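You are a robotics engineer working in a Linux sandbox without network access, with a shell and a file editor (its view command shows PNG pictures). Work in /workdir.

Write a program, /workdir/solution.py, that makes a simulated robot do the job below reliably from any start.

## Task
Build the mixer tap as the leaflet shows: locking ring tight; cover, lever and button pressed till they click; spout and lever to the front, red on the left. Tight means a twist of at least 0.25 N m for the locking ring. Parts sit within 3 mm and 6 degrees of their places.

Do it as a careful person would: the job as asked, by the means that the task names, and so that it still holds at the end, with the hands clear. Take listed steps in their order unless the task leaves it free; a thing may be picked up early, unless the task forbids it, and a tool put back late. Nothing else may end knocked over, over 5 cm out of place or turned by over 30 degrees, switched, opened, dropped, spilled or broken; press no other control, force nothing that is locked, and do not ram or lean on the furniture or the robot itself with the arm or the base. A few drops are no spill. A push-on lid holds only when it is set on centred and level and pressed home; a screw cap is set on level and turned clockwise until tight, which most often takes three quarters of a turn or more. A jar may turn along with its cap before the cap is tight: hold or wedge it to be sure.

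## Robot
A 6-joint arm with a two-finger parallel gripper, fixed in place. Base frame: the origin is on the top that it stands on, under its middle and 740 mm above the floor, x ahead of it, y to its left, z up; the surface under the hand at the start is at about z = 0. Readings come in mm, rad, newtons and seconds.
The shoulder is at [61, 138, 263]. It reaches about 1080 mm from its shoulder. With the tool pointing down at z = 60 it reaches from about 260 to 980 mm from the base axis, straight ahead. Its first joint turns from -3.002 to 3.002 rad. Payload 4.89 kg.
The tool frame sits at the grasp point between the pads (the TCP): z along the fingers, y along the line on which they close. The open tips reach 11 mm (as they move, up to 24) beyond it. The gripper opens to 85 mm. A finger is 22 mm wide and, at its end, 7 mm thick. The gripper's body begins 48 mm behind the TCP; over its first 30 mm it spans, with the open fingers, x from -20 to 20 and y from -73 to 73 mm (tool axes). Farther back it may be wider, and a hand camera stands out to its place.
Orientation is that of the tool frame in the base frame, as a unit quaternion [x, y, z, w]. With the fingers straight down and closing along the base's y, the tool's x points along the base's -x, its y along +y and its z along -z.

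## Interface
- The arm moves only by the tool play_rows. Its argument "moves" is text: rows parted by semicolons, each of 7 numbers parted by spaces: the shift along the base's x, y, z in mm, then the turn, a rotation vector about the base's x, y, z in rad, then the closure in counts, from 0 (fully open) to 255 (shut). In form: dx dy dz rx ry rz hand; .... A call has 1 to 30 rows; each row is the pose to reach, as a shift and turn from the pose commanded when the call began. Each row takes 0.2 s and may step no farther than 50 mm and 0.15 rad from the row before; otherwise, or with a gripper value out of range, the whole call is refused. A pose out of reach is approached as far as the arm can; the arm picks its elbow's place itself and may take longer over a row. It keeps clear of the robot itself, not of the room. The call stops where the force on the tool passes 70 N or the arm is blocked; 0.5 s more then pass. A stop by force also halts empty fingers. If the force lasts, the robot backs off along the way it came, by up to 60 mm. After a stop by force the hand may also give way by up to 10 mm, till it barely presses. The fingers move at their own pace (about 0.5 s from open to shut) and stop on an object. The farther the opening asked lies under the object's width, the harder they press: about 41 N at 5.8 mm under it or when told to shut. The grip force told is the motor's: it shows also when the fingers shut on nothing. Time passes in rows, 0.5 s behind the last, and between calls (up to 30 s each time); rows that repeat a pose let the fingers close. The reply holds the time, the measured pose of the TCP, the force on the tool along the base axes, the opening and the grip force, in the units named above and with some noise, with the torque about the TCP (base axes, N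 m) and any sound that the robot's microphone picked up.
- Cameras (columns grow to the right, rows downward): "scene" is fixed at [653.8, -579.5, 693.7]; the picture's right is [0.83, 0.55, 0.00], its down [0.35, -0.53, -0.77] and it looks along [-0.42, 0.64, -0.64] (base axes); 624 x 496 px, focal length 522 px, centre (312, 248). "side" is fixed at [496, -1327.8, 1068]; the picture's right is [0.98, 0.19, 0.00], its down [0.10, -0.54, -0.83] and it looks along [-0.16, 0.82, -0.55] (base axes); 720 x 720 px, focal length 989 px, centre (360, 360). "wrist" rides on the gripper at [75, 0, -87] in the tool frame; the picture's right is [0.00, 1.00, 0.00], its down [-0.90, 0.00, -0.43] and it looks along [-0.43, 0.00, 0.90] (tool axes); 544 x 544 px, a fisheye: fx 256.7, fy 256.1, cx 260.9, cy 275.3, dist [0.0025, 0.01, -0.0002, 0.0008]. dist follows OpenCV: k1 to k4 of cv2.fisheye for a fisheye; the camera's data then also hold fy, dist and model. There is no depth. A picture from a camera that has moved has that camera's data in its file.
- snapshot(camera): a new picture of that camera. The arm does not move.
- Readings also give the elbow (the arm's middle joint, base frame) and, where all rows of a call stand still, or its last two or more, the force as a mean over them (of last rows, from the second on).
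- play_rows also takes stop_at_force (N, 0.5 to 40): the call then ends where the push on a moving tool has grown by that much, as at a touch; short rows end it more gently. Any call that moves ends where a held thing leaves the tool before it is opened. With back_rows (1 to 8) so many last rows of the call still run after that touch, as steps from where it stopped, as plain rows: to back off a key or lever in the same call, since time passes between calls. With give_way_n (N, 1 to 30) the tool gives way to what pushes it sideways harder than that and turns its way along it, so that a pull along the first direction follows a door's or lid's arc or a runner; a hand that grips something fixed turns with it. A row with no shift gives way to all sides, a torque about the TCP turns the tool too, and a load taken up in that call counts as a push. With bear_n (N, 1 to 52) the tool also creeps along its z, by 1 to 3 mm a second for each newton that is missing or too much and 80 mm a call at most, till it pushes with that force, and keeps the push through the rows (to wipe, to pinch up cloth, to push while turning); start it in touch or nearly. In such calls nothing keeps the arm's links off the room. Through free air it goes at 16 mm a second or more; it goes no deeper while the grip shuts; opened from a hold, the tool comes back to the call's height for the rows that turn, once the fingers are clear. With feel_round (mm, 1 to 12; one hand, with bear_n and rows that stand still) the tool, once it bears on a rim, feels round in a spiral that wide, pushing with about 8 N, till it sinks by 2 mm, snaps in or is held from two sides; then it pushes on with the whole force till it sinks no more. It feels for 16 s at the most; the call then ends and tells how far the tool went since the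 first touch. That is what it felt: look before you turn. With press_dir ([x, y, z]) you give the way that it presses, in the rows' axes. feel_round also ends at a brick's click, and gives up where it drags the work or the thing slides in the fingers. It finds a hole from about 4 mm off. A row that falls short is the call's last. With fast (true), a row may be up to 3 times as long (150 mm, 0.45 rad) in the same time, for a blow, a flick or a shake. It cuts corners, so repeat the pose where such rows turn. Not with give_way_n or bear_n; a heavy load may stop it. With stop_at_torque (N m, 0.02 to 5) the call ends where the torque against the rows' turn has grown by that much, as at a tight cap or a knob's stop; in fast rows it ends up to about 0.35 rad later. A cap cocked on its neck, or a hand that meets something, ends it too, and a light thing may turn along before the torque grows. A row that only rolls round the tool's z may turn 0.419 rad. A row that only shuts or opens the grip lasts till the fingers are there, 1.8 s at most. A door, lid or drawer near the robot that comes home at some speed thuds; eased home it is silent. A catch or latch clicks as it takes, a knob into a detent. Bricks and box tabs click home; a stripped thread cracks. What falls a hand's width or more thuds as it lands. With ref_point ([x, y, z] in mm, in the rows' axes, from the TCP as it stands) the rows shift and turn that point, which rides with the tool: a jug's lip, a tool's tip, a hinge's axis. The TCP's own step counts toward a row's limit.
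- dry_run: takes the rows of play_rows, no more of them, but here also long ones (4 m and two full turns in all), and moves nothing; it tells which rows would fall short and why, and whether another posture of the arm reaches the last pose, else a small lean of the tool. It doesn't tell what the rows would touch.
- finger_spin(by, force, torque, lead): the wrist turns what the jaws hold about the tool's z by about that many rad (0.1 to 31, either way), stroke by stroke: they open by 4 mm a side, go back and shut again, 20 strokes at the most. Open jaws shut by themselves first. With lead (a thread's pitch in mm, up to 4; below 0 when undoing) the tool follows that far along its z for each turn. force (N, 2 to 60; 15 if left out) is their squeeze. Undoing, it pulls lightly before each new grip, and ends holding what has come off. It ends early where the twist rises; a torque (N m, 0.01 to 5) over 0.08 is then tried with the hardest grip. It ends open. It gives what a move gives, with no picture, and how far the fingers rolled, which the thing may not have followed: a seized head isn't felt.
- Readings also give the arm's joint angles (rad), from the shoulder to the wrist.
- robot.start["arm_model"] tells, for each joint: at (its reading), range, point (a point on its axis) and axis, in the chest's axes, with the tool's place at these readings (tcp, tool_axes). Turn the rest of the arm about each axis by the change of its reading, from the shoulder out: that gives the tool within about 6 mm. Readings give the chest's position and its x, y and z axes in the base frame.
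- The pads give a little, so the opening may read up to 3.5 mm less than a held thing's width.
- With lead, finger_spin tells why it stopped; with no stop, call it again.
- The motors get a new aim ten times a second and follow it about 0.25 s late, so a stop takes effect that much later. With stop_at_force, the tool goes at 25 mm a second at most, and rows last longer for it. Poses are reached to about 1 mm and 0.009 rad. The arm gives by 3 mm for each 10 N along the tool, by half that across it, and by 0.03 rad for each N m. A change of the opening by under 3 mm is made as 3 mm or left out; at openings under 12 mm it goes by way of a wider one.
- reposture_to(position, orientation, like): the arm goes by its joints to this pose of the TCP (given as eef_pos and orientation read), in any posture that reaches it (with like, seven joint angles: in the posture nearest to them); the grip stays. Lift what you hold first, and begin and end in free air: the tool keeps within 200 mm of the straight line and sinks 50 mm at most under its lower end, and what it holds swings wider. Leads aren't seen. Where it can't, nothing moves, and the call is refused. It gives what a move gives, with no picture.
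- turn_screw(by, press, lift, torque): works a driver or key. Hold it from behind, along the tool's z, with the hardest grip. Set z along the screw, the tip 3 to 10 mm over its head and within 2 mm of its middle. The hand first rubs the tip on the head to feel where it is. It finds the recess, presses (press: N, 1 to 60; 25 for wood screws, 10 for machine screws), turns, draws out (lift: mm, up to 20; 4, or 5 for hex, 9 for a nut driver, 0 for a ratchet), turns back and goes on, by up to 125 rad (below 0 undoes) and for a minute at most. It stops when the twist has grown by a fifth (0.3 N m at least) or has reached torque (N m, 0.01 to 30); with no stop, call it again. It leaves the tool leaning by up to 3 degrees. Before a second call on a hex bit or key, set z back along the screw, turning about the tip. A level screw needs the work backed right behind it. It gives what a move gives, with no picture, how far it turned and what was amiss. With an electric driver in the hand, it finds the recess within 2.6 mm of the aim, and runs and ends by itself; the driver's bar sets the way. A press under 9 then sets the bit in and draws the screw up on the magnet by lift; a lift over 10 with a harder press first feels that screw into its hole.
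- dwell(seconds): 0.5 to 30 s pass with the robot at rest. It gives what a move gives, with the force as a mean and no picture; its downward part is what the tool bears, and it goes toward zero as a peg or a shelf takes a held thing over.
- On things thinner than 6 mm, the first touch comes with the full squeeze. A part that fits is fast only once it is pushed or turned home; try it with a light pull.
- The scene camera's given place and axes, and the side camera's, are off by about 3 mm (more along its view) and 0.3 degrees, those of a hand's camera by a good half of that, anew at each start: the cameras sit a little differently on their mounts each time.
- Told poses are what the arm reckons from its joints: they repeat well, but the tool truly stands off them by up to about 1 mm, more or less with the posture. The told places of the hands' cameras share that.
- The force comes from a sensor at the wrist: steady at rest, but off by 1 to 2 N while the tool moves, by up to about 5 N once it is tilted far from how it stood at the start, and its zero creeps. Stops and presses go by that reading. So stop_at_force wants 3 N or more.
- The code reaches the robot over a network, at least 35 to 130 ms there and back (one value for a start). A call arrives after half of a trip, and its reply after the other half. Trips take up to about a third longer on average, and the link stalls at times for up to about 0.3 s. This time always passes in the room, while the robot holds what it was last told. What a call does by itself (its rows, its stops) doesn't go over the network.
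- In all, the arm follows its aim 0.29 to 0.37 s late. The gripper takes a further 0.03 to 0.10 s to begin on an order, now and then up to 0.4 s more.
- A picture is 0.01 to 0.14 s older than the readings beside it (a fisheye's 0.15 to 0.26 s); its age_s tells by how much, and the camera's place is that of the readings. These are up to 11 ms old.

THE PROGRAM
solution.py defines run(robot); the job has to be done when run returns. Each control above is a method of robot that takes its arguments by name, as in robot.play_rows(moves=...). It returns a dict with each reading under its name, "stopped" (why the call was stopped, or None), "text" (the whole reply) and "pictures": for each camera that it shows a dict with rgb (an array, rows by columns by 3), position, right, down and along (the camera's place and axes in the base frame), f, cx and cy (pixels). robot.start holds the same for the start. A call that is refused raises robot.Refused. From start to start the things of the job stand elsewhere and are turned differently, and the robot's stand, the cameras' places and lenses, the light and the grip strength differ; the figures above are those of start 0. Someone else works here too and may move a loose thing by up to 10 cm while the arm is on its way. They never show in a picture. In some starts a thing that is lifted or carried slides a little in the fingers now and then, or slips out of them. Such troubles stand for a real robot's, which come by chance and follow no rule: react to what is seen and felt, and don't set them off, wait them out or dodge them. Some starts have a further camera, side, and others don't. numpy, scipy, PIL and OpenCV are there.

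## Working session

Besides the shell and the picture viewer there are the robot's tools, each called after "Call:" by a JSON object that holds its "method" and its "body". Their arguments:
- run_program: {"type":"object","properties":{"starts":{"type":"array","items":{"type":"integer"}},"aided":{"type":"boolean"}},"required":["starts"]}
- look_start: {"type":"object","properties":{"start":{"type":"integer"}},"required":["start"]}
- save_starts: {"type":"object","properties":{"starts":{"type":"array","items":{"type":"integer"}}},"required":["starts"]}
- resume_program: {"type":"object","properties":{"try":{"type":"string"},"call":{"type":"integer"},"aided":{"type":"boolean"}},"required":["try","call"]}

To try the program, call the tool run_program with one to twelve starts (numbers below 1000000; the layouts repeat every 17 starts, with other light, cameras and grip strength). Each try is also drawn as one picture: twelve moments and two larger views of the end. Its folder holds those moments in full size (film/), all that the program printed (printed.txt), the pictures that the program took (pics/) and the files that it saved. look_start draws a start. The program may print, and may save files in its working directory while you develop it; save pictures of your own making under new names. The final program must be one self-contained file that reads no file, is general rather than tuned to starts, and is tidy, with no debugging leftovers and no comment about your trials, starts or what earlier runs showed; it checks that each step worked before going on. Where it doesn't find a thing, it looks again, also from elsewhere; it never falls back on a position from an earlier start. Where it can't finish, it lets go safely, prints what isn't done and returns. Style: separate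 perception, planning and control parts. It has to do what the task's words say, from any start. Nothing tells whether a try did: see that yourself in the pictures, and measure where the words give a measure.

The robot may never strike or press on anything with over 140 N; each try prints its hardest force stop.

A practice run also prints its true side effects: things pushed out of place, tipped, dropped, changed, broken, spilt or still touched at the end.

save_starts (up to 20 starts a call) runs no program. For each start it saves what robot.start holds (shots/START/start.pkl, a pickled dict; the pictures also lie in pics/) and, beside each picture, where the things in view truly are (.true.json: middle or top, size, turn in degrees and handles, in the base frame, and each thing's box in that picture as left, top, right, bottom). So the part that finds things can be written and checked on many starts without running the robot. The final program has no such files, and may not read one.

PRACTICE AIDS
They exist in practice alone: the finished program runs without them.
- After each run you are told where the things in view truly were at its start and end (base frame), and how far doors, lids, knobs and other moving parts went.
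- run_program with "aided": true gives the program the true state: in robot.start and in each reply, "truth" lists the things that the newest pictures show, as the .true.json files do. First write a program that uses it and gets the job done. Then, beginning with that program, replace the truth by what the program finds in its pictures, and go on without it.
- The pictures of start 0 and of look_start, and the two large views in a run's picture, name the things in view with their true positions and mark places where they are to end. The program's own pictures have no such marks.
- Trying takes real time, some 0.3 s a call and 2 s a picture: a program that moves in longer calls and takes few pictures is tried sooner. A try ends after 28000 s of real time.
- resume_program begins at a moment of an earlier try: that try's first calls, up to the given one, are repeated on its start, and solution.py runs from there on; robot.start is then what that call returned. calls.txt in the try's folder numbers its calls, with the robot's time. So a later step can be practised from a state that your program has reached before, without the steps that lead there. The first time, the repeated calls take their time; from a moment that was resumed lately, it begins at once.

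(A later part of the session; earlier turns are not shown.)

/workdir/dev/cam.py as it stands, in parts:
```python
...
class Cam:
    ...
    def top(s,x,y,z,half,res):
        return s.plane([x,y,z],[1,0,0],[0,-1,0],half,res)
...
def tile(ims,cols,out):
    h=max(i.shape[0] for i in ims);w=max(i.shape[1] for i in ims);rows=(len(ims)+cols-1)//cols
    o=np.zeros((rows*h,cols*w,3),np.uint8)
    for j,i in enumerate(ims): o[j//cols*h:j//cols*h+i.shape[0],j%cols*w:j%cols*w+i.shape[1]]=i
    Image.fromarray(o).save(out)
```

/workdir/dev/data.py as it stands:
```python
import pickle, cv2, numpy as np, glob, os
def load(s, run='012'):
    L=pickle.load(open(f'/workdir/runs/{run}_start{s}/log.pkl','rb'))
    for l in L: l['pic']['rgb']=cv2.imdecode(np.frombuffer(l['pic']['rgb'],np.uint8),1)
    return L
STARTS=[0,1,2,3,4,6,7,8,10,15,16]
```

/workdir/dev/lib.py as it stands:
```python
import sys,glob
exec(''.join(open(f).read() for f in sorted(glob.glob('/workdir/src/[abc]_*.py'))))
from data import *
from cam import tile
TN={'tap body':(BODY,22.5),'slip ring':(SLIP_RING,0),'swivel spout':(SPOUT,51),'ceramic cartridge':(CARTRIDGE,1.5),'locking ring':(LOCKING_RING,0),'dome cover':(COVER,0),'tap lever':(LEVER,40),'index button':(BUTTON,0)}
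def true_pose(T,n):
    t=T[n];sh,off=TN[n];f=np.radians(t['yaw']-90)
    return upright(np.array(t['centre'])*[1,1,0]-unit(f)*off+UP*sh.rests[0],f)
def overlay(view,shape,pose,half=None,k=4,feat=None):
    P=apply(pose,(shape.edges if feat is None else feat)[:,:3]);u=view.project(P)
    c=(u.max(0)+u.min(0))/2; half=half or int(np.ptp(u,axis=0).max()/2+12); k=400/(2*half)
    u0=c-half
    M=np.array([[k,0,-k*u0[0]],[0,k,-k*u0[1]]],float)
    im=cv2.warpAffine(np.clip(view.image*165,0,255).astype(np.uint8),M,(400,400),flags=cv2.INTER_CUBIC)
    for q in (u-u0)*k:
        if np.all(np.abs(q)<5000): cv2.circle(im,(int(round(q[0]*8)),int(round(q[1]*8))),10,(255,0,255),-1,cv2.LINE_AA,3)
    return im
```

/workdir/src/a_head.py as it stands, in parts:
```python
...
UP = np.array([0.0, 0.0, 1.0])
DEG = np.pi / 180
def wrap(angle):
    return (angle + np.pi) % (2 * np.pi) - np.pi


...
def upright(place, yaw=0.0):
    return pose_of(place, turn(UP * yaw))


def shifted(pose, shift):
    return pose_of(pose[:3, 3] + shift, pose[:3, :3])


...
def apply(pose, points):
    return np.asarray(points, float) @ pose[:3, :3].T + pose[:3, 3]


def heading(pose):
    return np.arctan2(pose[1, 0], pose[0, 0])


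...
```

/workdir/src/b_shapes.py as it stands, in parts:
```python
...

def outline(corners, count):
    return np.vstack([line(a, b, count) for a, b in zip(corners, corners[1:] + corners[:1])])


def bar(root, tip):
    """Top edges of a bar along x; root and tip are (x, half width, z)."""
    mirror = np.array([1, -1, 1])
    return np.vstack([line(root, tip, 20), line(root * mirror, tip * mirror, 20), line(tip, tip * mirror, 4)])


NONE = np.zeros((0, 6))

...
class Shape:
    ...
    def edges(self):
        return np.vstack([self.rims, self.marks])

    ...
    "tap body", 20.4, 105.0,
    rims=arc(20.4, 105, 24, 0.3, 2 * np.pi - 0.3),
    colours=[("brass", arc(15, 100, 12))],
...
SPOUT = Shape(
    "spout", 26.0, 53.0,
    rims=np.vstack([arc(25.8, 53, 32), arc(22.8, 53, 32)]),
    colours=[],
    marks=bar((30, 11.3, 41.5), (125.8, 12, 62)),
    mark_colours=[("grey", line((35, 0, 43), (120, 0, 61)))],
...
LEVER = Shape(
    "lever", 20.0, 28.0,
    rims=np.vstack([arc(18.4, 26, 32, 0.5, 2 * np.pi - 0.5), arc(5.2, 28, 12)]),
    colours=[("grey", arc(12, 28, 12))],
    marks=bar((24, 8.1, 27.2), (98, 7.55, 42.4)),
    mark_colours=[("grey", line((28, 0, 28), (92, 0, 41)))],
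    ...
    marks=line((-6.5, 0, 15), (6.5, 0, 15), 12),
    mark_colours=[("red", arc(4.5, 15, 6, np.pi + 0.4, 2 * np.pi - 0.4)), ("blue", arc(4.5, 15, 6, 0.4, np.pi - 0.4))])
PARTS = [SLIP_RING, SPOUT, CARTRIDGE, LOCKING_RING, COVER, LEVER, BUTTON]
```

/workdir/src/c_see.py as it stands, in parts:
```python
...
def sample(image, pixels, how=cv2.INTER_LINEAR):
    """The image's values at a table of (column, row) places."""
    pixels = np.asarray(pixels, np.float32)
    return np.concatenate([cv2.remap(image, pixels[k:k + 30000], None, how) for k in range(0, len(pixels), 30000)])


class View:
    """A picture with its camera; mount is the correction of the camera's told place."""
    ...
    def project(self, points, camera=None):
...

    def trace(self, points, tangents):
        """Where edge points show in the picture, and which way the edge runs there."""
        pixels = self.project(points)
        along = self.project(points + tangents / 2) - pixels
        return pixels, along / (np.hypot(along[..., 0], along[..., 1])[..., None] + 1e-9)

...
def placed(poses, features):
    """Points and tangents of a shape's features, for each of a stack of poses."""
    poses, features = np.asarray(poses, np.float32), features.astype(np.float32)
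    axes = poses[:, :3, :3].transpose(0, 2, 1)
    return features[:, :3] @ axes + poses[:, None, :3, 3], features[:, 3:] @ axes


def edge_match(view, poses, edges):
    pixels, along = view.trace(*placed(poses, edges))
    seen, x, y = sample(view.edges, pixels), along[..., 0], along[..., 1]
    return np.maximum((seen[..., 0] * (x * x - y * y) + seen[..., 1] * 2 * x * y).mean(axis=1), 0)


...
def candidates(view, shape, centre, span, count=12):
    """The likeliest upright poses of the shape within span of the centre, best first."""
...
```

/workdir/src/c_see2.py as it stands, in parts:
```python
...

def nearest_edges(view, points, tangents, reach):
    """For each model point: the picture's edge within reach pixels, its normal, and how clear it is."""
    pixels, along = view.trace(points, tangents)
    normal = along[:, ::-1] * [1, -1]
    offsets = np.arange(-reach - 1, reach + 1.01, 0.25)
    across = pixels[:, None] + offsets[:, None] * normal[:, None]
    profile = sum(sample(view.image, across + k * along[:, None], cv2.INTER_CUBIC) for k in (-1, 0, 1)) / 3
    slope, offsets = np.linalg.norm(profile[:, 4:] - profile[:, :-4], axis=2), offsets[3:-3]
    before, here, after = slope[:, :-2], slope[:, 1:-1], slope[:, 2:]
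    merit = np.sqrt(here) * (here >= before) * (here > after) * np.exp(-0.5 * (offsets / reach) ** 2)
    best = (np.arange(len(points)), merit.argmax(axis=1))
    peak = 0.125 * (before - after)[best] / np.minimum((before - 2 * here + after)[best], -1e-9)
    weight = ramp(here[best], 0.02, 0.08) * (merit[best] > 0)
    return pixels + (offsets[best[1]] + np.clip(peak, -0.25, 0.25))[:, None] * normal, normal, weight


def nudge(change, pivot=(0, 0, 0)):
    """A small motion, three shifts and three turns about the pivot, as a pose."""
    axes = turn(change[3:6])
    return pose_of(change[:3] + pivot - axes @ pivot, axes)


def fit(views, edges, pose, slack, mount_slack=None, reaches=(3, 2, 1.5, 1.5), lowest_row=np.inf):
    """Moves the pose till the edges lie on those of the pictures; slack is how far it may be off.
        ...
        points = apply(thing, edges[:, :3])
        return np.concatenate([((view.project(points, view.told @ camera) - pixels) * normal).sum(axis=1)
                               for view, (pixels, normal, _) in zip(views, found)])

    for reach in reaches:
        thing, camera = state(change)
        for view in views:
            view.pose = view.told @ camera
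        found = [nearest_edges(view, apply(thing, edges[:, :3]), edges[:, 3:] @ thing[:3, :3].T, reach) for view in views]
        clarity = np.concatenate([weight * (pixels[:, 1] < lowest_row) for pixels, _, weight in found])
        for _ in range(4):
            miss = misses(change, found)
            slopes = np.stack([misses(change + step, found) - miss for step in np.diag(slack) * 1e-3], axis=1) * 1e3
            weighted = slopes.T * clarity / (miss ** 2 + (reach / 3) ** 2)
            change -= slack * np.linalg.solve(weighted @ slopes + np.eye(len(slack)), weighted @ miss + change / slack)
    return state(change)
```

View /tmp/a.png

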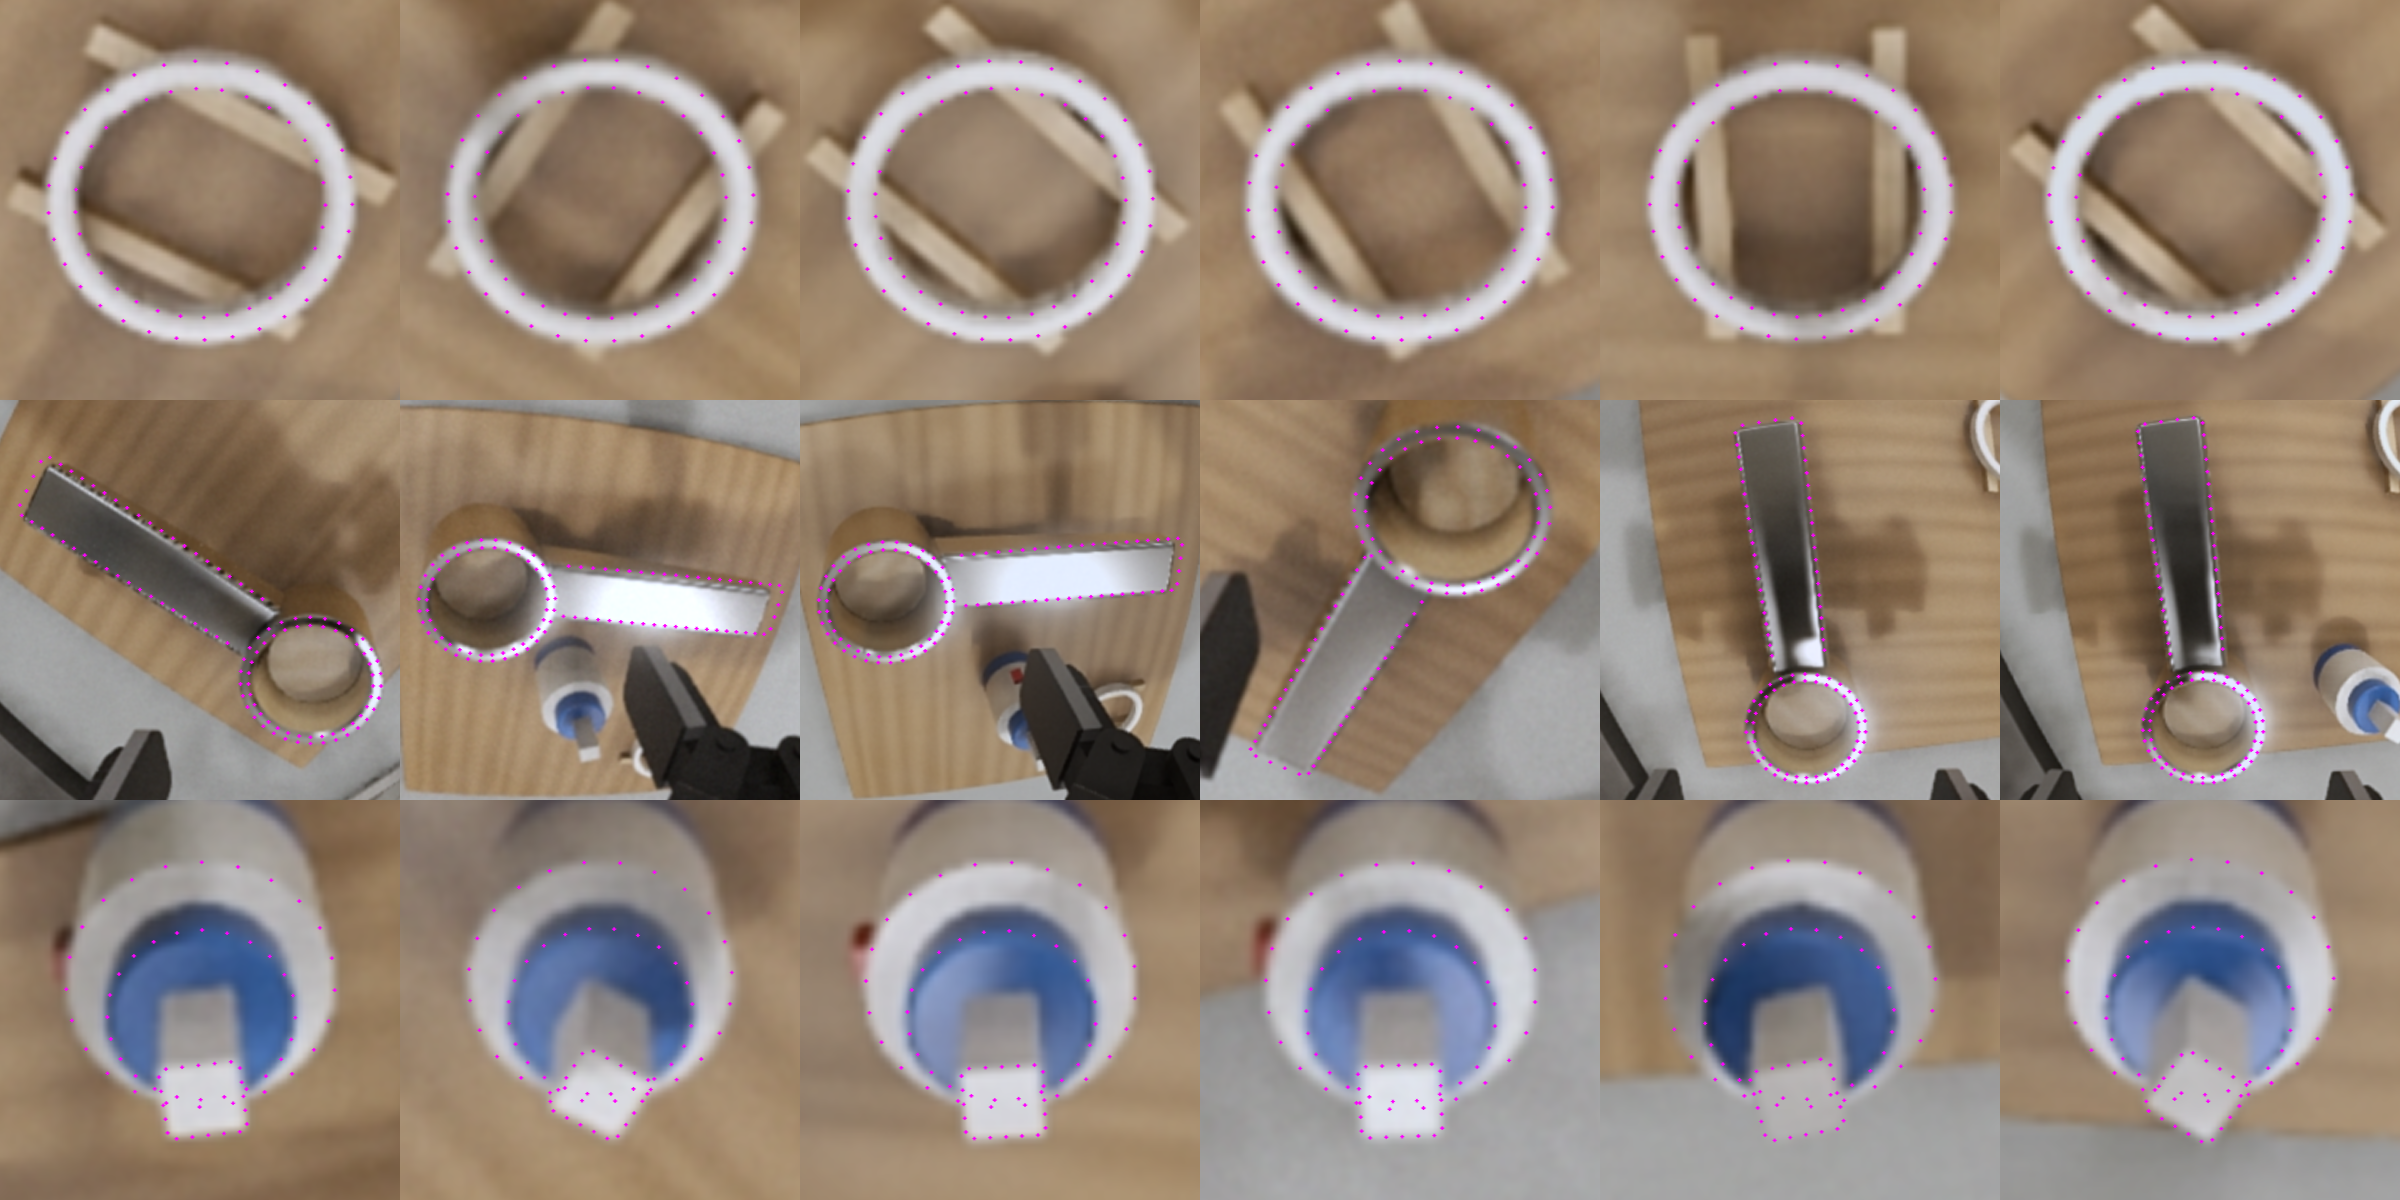

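```bash
cd /workdir; python3 - <<'E'
import re
p='src/b_shapes.py';s=open(p).read()
a=s.index('def arc');b=s.index('def outline')
s=s[:a]+'''# An edge point is a row of nine numbers: place, tangent, and the side from which it shows.

NEAR, FAR = 1, -1


def arc(radius, z, count=24, side=0, start=0.0, end=2 * np.pi):
    """Edge points on a level circle; side keeps them to its half NEAR the camera or FAR from it."""
    angle = start + (end - start) * (np.arange(count) + 0.5) / count
    out = np.stack([np.cos(angle), np.sin(angle), 0 * angle], axis=1)
    return np.hstack([radius * out + z * UP, np.cross(UP, out), side * out])


def line(start, end, count=12):
    start, along = np.array(start, float), np.subtract(end, start)
    points = start + (np.arange(count)[:, None] + 0.5) / count * along
    return np.hstack([points, np.tile(along / np.linalg.norm(along), (count, 1)), 0 * points])


'''+s[b:]
s=s.replace('np.zeros((0, 6))','np.zeros((0, 9))').replace('arc(20.4, 105, 24, 0.3,','arc(20.4, 105, 24, 0, 0.3,').replace('arc(18.4, 26, 32, 0.5,','arc(18.4, 26, 32, 0, 0.5,').replace('arc(4.5, 15, 6, ','arc(4.5, 15, 6, 0, ')
open(p,'w').write(s)
p='src/c_see.py';s=open(p).read()
s=s.replace('''    """Points and tangents of a shape's features, for each of a stack of poses."""''','''    """Places, tangents and sides of a shape's features, for each of a stack of poses."""''')
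s=s.replace("features[:, 3:] @ axes\n","features[:, 3:6] @ axes, features[:, 6:] @ axes\n")
s=s.replace('''    pixels, along = view.trace(*placed(poses, edges))
    seen, x, y = sample(view.edges, pixels), along[..., 0], along[..., 1]
    return np.maximum((seen[..., 0] * (x * x - y * y) + seen[..., 1] * 2 * x * y).mean(axis=1), 0)''','''    pixels, along, shows = view.trace(*placed(poses, edges))
    seen, x, y = sample(view.edges, pixels), along[..., 0], along[..., 1]
    agreement = (seen[..., 0] * (x * x - y * y) + seen[..., 1] * 2 * x * y) * shows
    return np.maximum(agreement.sum(axis=1) / (shows.sum(axis=1) + 1e-6), 0)''')
s=s.replace('''    def trace(self, points, tangents):
        """Where edge points show in the picture, and which way the edge runs there."""''','''    def trace(self, points, tangents, sides):
        """Where edge points lie in the picture, which way the edge runs there, and whether it shows."""''')
s=s.replace('''        return pixels, along / (np.hypot(along[..., 0], along[..., 1])[..., None] + 1e-9)''','''        shows = np.einsum("...i,...i", self.pose[:3, 3].astype(points.dtype) - points, sides) >= 0
        return pixels, along / (np.hypot(along[..., 0], along[..., 1])[..., None] + 1e-9), shows''')
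open(p,'w').write(s)
p='src/c_see2.py';s=open(p).read()
s=s.replace('def nearest_edges(view, points, tangents, reach):','def nearest_edges(view, pose, edges, reach):')
s=s.replace('    pixels, along = view.trace(points, tangents)\n','    pixels, along, shows = view.trace(apply(pose, edges[:, :3]), *(edges[:, k:k + 3] @ pose[:3, :3].T for k in (3, 6)))\n')
s=s.replace('np.arange(len(points))','np.arange(len(edges))').replace('* (merit[best] > 0)','* (merit[best] > 0) * shows')
s=s.replace('nearest_edges(view, apply(thing, edges[:, :3]), edges[:, 3:] @ thing[:3, :3].T, reach)','nearest_edges(view, thing, edges, reach)')
open(p,'w').write(s)
p='dev/lib.py';s=open(p).read()
s=s.replace("P=apply(pose,(shape.edges if feat is None else feat)[:,:3]);u=view.project(P)","u,_,sh=view.trace(*placed(pose[None],shape.edges if feat is None else feat));u=u[sh]")
open(p,'w').write(s)
E
cd dev; cat > t5.py <<'E'
from lib import *
import pickle
from scipy.optimize import least_squares
np.set_printoptions(precision=2,suppress=True,linewidth=200)
M=pickle.load(open('mounts.pkl','rb'))
V=np.vstack;T=2*np.pi
models={
'slip ring':(lambda q:V([arc(q[0],8,32,FAR),arc(q[1],0,32,NEAR),arc(q[2],8,32,NEAR),arc(q[3],0,32,FAR)]),[26,26,21.5,21.5]),
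'swivel spout':(lambda q:V([arc(q[0],53,32),arc(q[1],53,32),bar((32,q[2],q[3]),(q[4],q[5],q[6]))]),[25.8,22.8,11.2,40.5,125.8,12,56]),
'ceramic cartridge':(lambda q:V([arc(q[0],q[1],32),arc(q[2],q[3],24,FAR),arc(q[4],q[1],24,NEAR),outline([(q[5],q[5],72),(-q[5],q[5],72),(-q[5],-q[5],72),(q[5],-q[5],72)],5)]),[17.5,42.2,11.7,50.6,11.7,4.45]),
'locking ring':(lambda q:V([arc(q[0],q[1],48),arc(q[2],25,32)]),[24.1,25,12.2]),
'dome cover':(lambda q:V([arc(q[0],q[1],32,FAR),arc(q[3],q[4],32,NEAR),arc(q[2],30,32)]),[27.3,28.3,12.6,27.3,28.3]),
'tap lever':(lambda q:V([arc(q[0],q[1],32,0,.5,T-.5),arc(q[2],28,12),bar((24,q[3],q[4]),(q[5],q[6],q[7]))]),[18.4,26,5.2,8.1,27.2,98,7.55,42.4]),
'index button':(lambda q:V([arc(q[0],15,32),line((-6.5,0,15),(6.5,0,15)),arc(q[1],q[2],24,FAR)]),[7.4,9,14.5]),
}
ims=[]
for n in sys.argv[1:]:
    f,q0=models[n];q0=np.array(q0,float);q=q0.copy();sh=TN[n][0];D=[]
    for s in STARTS:
        L=[l for l in load(s) if l['tag']==n]
        if len(L)<2 or (s==2 and n=='tap lever'): continue
        vs=[View(l['pic'],M[s]) for l in L];tp=true_pose(L[0]['truth'],n)
        p0=candidates(vs[0],sh,tp[:3,3],10)[0][0]
        if sh is SPOUT or sh is LEVER: p0=upright(p0[:3,3],heading(tp))
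        if sh is SPOUT: p0=p0@nudge(np.array([0,0,0,0,3*DEG,0]),UP*53)
        D.append([vs,p0,p0,tp,s])
    sl=np.array([3,3,.5,.002,.002,.1])
    for it in range(6):
        E=f(q);F=[]
        for d in D:
            d[2]=fit(d[0],E,d[1],sl,reaches=(4,3,2,1.5) if it<2 else (3,2,1.5))[0]
            F.append([nearest_edges(v,d[2],E,2.5 if it<2 else 1.5) for v in d[0]])
        def res(x):
            E=f(x[:len(q)]);r=[(x[:len(q)]-q0)/2]
            for k,(d,ff) in enumerate(zip(D,F)):
                c=x[len(q)+3*k:][:3]
                P=apply(shifted(d[2],c),E[:,:3]);r.append([(d[2][2,3]+c[2]-d[1][2,3])/.3])
                for v,(px,nn,w) in zip(d[0],ff): r.append(((v.project(P)-px)*nn).sum(1)*w)
            return np.concatenate(r)
        o=least_squares(res,np.r_[q,np.zeros(3*len(D))],loss='cauchy',f_scale=.5,max_nfev=6);q=o.x[:len(q)]
    print(n,q,'rms %.2f'%np.sqrt(np.mean(o.fun**2)))
    E=f(q);sg=[];tops=[]
    for k,(vs,p0,p,tp,s) in enumerate(D):
        p=fit(vs,E,p,[3,3,3,.05,.05,.1])[0];top=apply(p,UP*sh.height)
        r=np.linalg.inv(upright((0,0,0),heading(p)))[:3,:3]@p[:3,2]/DEG
        tops.append([top[2],*r[:2],((wrap(heading(p)-heading(tp))/DEG+45)%90-45)*sh.keyed])
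        for v in vs:
            g=fit([v],E,p,[3,3,3,.03,.03,.1])[0];dd=apply(g,UP*sh.height)-top
            x=(v.pose[:3,3]-top)*[1,1,0];x/=np.linalg.norm(x);sg.append([dd@x,dd@np.cross(UP,x),dd[2]])
        if k<6: ims.append(overlay(vs[1],sh,p,feat=E))
    print('  z,tilt,yaw',np.mean(tops,0),np.std(tops,0),'single',np.mean(sg,0),np.std(sg,0))
tile([cv2.resize(i,None,fx=.8,fy=.8,interpolation=cv2.INTER_AREA) for i in ims],6,'/tmp/a.png')
E
time python3 t5.py 'slip ring' 'swivel spout' 'ceramic cartridge' 'locking ring' 'dome cover' 'tap lever' 'index button'
```

```text
slip ring [26.26 25.76 21.75 22.22] rms 0.41
  z,tilt,yaw [22.81  0.08 -0.3   0.  ] [0.43 0.3  0.36 0.  ] single [-0.01 -0.06 -0.12] [0.26 0.09 0.48]
swivel spout [ 25.97  22.83  11.8   39.65 126.77  11.65  55.91] rms 0.63
  z,tilt,yaw [60.91  3.12  0.14  0.12] [0.33 0.48 0.94 0.31] single [-0.1  -0.04 -0.16] [0.31 0.15 0.55]
ceramic cartridge [17.55 42.4  11.86 51.04 11.68  4.42] rms 0.29
  z,tilt,yaw [79.52 -0.05 -0.03 -0.53] [0.33 0.19 0.15 0.44] single [ 0.05 -0.06  0.07] [0.19 0.12 0.37]
locking ring [23.95 24.98 12.16] rms 0.38
  z,tilt,yaw [32.72  0.03 -0.13  0.  ] [0.39 0.56 0.42 0.  ] single [-0.09  0.02 -0.19] [0.23 0.1  0.44]
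dome cover [27.47 28.08 12.62 27.49 28.44] rms 0.35
  z,tilt,yaw [37.65  0.24  0.41  0.  ] [0.46 0.43 0.54 0.  ] single [ 0.05 -0.02  0.06] [0.5  0.05 0.98]
tap lever [18.33 26.18  5.31  7.81 27.96 97.75  7.68 42.3 ] rms 0.59
  z,tilt,yaw [35.81  0.04  0.16 -0.06] [0.34 0.69 1.75 0.4 ] single [ 0.11 -0.01  0.13] [0.5  0.17 1.14]
index button [ 7.34  9.08 14.65] rms 0.31
  z,tilt,yaw [22.58  0.15  0.75 -0.45] [0.41 0.76 0.89 0.53] single [ 0.26 -0.    0.44] [0.81 0.08 1.35]
real	0m30.706s
user	0m38.948s
sys	0m0.392s
```

View /tmp/a.png

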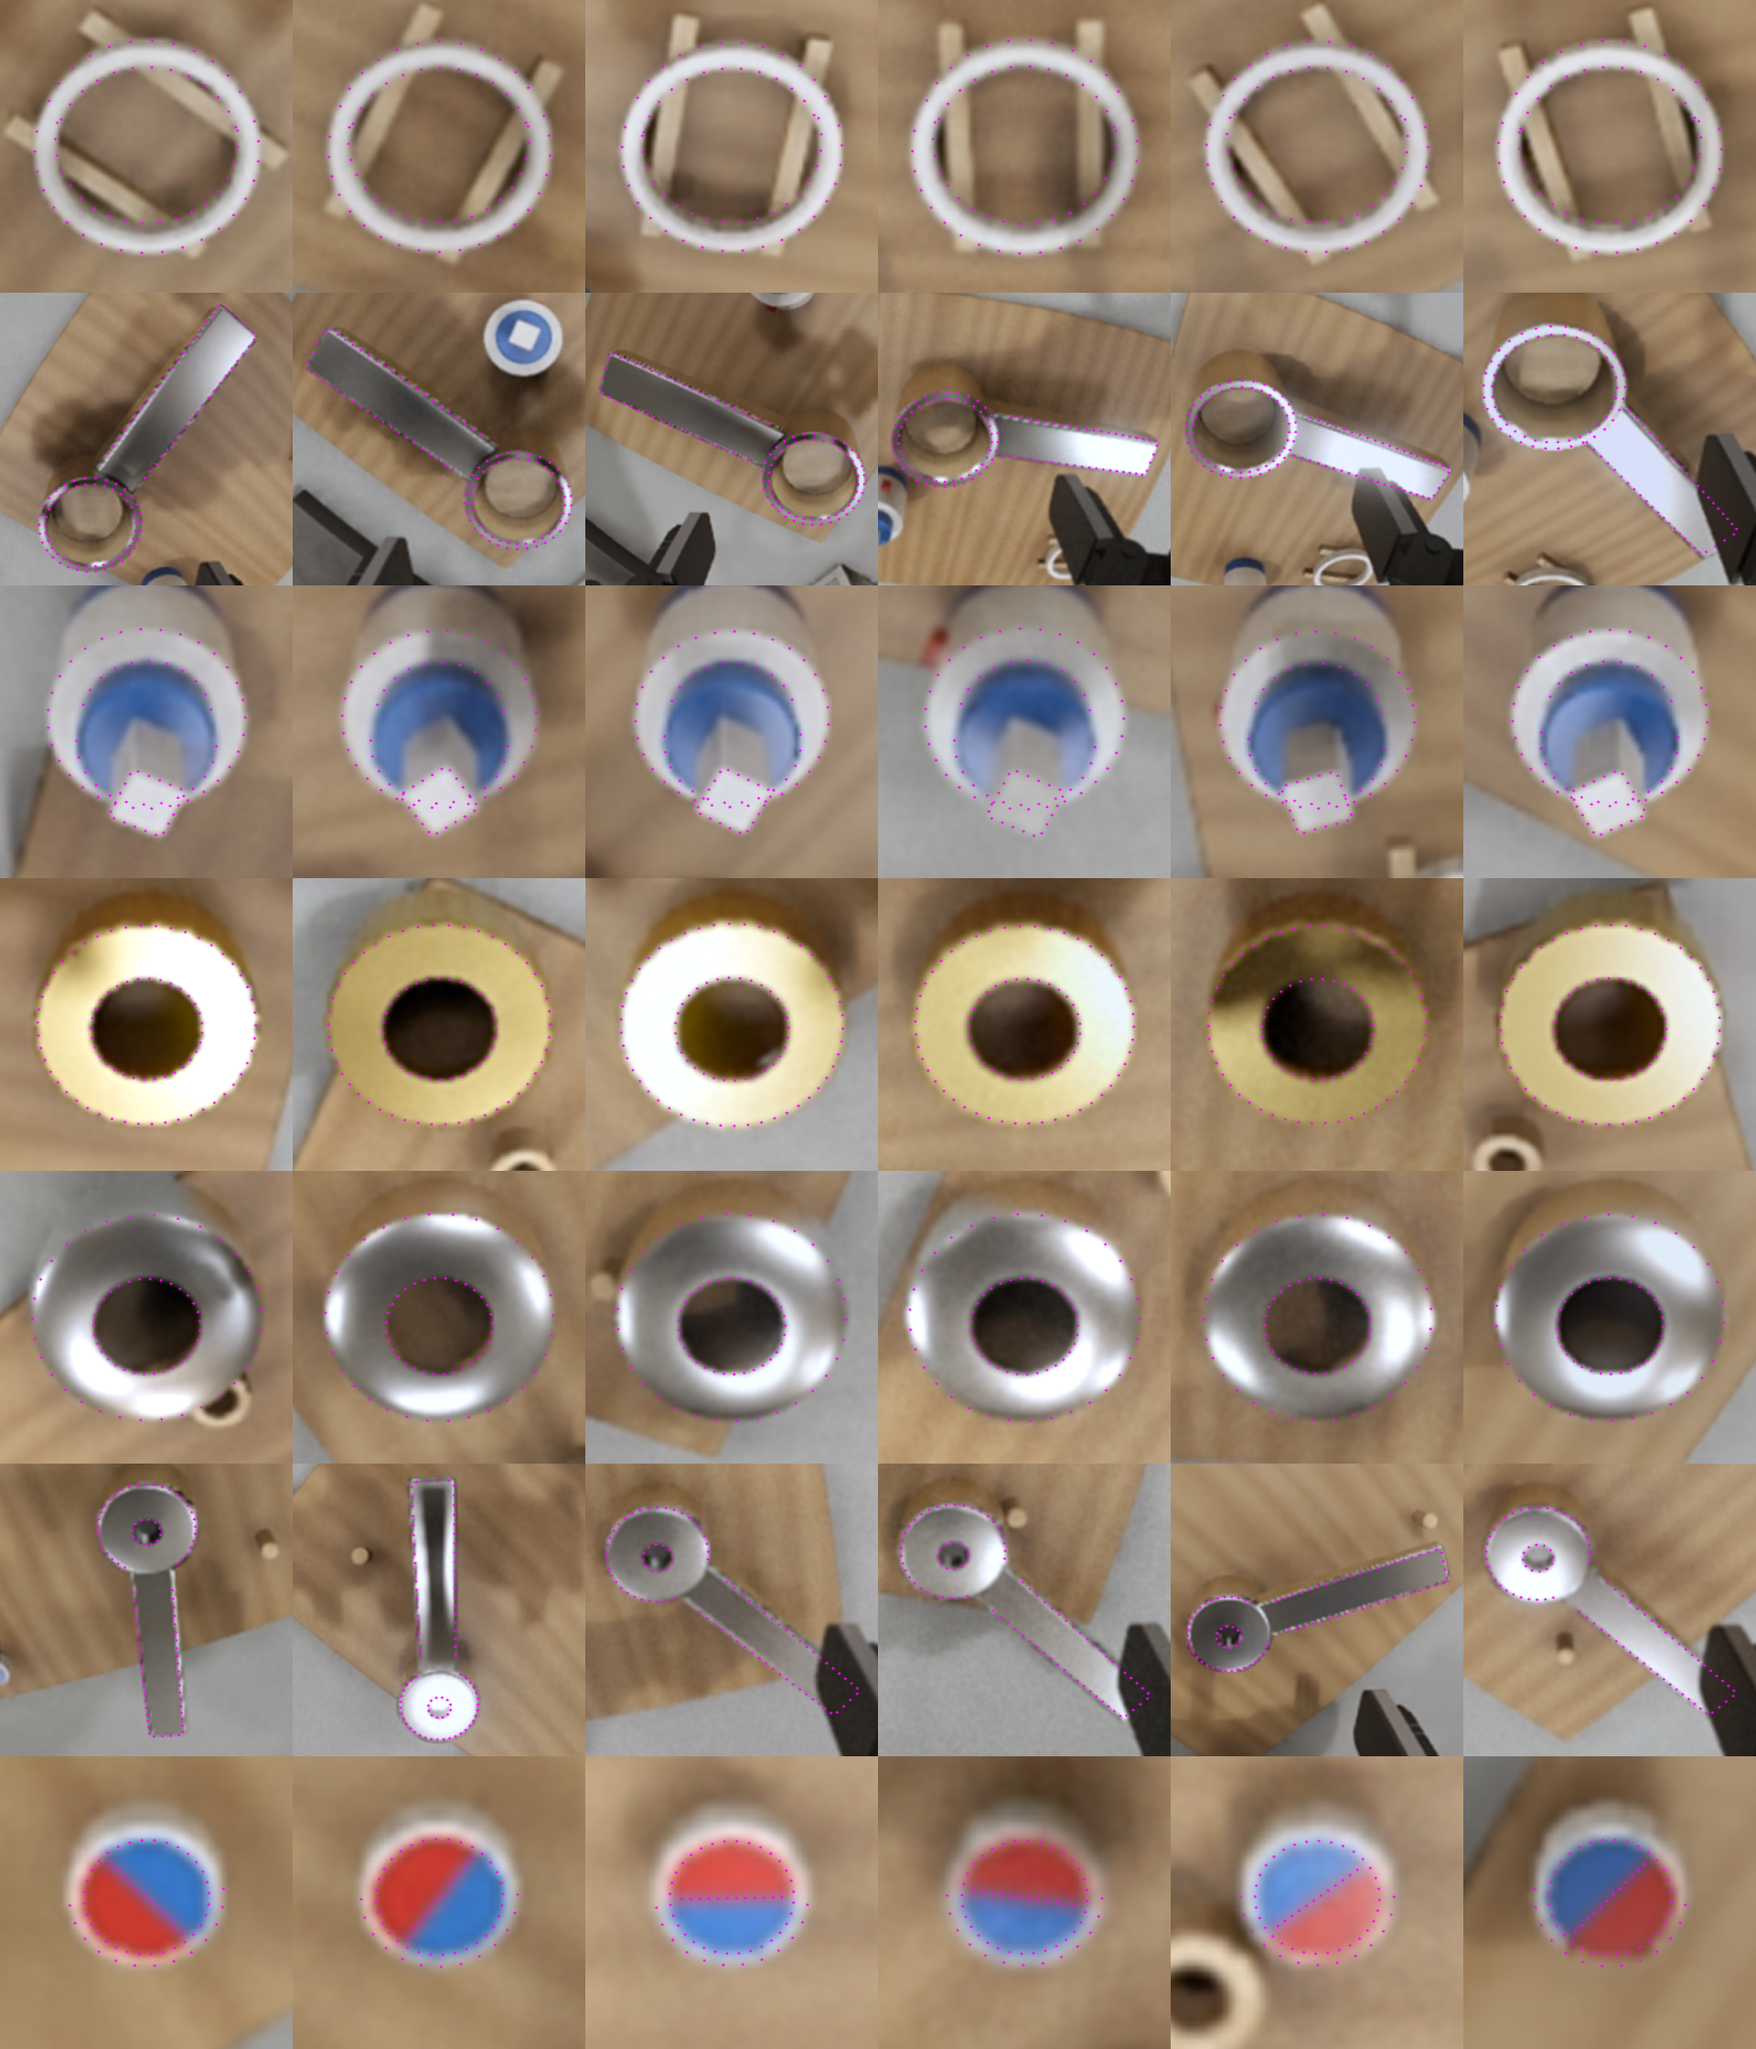

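```bash
cd /workdir/dev; cat > t6.py <<'E'
from lib import *
import json,pickle
np.set_printoptions(precision=0,suppress=True,linewidth=200)
for s in range(17):
    T={}
    for f in glob.glob(f'../shots/{s}/pics/*.true.json'):
        for t in json.load(open(f))['things']: T[t['name']]=t
    b=true_pose(T,'tap body');I=np.linalg.inv(b)
    st=pickle.load(open(f'../shots/{s}/start.pkl','rb'))
    o=''
    for n in ('leaflet','spout board','lever board'):
        if n in T: o+=' %s %s %d'%(n[:5],apply(I,T[n]['centre'])[:2],wrap((T[n]['yaw']-T['tap body']['yaw'])*DEG)/DEG)
    back=min((apply(I,true_pose(T,n)[:3,3])[0],abs(apply(I,true_pose(T,n)[:3,3])[1]),n[:5]) for n in TN if n in T and n!='tap body')
    print(s,b[:2,3],'%d'%(heading(b)/DEG),'tcp',np.array(st['eef_pos']),o,'%d %d %s'%back)
E
python3 t6.py; grep -h -A12 "bear_n" ../runs/00[89]_start5/solution.py | head -40; grep -h "finger_spin" -A0 ../runs/0*_start5/calls.txt | head -3
```

```text
0 [335. 165.] -135 tcp [496. 131. 304.]  leafl [-202.  -86.] 0 lever [ 33. 285.] 0 -8 309 ceram
1 [ 354. -120.] -180 tcp [480. -38. 260.]  leafl [-208.  -38.] 0 spout [  68. -303.] 11 -44 324 tap l
2 [354.  80.] -180 tcp [509. 109. 317.]  leafl [-208.   -4.] -2 spout [  64. -259.] 2 -68 356 dome 
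3 [299. 200.] -135 tcp [217. 382. 274.]  leafl [-200.    0.] 0 spout [  54. -260.] -9 -15 318 tap l
4 [335. 165.] -135 tcp [197. 426. 306.]  leafl [-199.  -11.] 0 spout [  85. -264.] -13 -3 356 ceram
5 [354. -20.] -180 tcp [ 480. -263.  258.]  leafl [-198.  -20.] 0 lever [ 58. 311.] 4 -40 250 index
6 [ 480. -352.] 90 tcp [ 295. -537.  322.]  leafl [-206.    1.] 0 lever [ 33. 285.] 0 -36 223 dome 
7 [354.  80.] -180 tcp [528. 146. 257.]  leafl [-204.   42.] -2 spout [ 100. -299.] -22 -3 264 ceram
8 [ 480. -352.] 90 tcp [ 322. -291.  349.]  leafl [-184.   31.] 2 lever [ 69. 282.] 4 0 401 tap l
    a.by(rv=[0,0,-1.5],turn=0.25,bear_n=6,stop_at_torque=0.4,tag='turn')
    a.by(hand=counts(62),hold=1,tag='open')
    a.fine([PX,PY+.4,131],rad(180))
    for k in range(2):
        r=a.take(robot.finger_spin(by=25,force=30,torque=0.45,lead=1.5),'spin')
        print(r['text'])
        a.truth('lock','swivel','body')
    a.fine([PX,PY+.4,128],rad(180))
    a.by(hand=255,hold=1,tag='grip')
    for k in range(6):
        a.by(rv=[0,0,-0.02],hold=2,tag='turn')
    a.truth('lock','swivel','body')
    a.by(hand=counts(62),hold=1,tag='open')
129 229.2 s finger_spin
--
131 241.9 s finger_spinTraceback (most recent call last):
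  File "/workdir/dev/t6.py", line 8, in <module>
    b=true_pose(T,'tap body');I=np.linalg.inv(b)
  File "/workdir/dev/lib.py", line 7, in true_pose
    t=T[n];sh,off=TN[n];f=np.radians(t['yaw']-90)
      ~^^^
KeyError: 'tap body'
```

```bash
cd /workdir/dev; sed -i "s/    b=true_pose(T,'tap body')/    if 'tap body' not in T: continue\n    b=true_pose(T,'tap body')/" t6.py; python3 t6.py | tail -8; cat > t7.py <<'E'
from lib import *
import json,pickle
for s in range(17):
    st=pickle.load(open(f'../shots/{s}/start.pkl','rb'));o=''
    for cam in st['pictures']:
        v=View(st['pictures'][cam])
        P,S=candidates(v,BODY,np.array([450.,100,0]),650)
        o+=' %s %s %d %.2f/%.2f'%(cam,P[0][:2,3].round(),heading(P[0])/DEG,S[0],S[1])
    print(s,o)
E
time python3 t7.py
```

```text
8 [ 480. -352.] 90 tcp [ 322. -291.  349.]  leafl [-184.   31.] 2 lever [ 69. 282.] 4 0 401 tap l
10 [354.  80.] -180 tcp [ 483. -235.  254.]  leafl [-198.   -3.] 0 lever [ 54. 280.] -2 -53 297 dome 
11 [354. -20.] -180 tcp [570. 181. 307.]  leafl [-204.    4.] 0 spout [  52. -277.] 6 -31 367 tap l
12 [ 352. -120.] -180 tcp [553.  86. 297.]  leafl [-200.    0.] 0 spout [  54. -313.] -6 -37 365 tap l
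13 [335. 165.] -135 tcp [445.   5. 260.]  leafl [-192.   72.] 6 lever [ 78. 292.] 6 -19 369 ceram
14 [ 480. -352.] 90 tcp [ 360. -335.  255.]  leafl [-200.    0.] 0 spout [  46. -235.] 0 lever [ 37. 292.] 0 -45 205 locki
15 [354. 180.] -180 tcp [256. 440. 341.]  spout [  38. -281.] 0 -75 273 index
16 [354.  80.] -180 tcp [575.  88. 284.]  leafl [-198.   17.] 0 -20 208 swive
0  scene [328. 149.] -131 0.39/0.24 wrist [334. 165.] -134 0.79/0.15 side [337. 164.] -135 0.50/0.33
1  scene [ 346. -125.] 174 0.40/0.25 wrist [ 351. -119.] 180 0.61/0.19 side [ 356. -126.] -176 0.33/0.14
2  scene [356.  70.] 180 0.59/0.30 wrist [352.  80.] 180 0.77/0.11 side [351.  78.] 180 0.41/0.22
3  scene [304. 202.] -134 0.60/0.34 wrist [299. 198.] -134 0.48/0.16 side [301. 199.] -135 0.63/0.20
4  scene [335. 157.] -138 0.42/0.30 wrist [335. 165.] -135 0.50/0.16 side [337. 168.] -134 0.50/0.26
5  scene [357. -19.] 180 0.49/0.19 wrist [349. -29.] 180 0.44/0.25 side [342.   0.] -174 0.36/0.31
6  scene [ 490. -343.] 98 0.29/0.26 wrist [1050.  528.] 53 0.25/0.22 side [ 482. -361.] 92 0.39/0.28
7  scene [354.  74.] -178 0.47/0.16 wrist [351.  79.] 180 0.68/0.14 side [358.  79.] 180 0.64/0.22
8  scene [ 493. -329.] 94 0.27/0.24 wrist [ 472. -356.] 88 0.58/0.24 side [ 494. -339.] 98 0.33/0.29
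9  scene [353. 478.] 180 0.51/0.33 wrist [350. 479.] 178 0.45/0.18 side [356. 476.] 180 0.43/0.36
10  scene [356.  72.] 180 0.73/0.18 wrist [354.  78.] 180 0.47/0.16 side [344.  75.] 178 0.45/0.30
11  scene [350. -28.] 172 0.33/0.21 wrist [353. -19.] 180 0.65/0.24 side [357. -19.] -178 0.48/0.24
12  scene [ 349. -134.] 180 0.43/0.24 wrist [ 352. -121.] 180 0.52/0.22 side [ 348. -130.] -174 0.44/0.31
13  scene [341. 165.] -135 0.39/0.25 wrist [335. 166.] -135 0.62/0.19 side [334. 161.] -134 0.52/0.38
14  scene [ 481. -350.] 88 0.66/0.23 wrist [ 471. -352.] 89 0.42/0.20 side [ 489. -349.] 94 0.31/0.26
15  scene [360. 173.] 180 0.08/0.05 wrist [350. 181.] -178 0.52/0.24 side [347. 173.] 174 0.33/0.31
16  scene [350.  58.] 178 0.32/0.29 wrist [347.  79.] 180 0.52/0.13 side [350.  73.] 178 0.50/0.33
real	0m30.024s
user	0m30.933s
sys	0m0.485s
```

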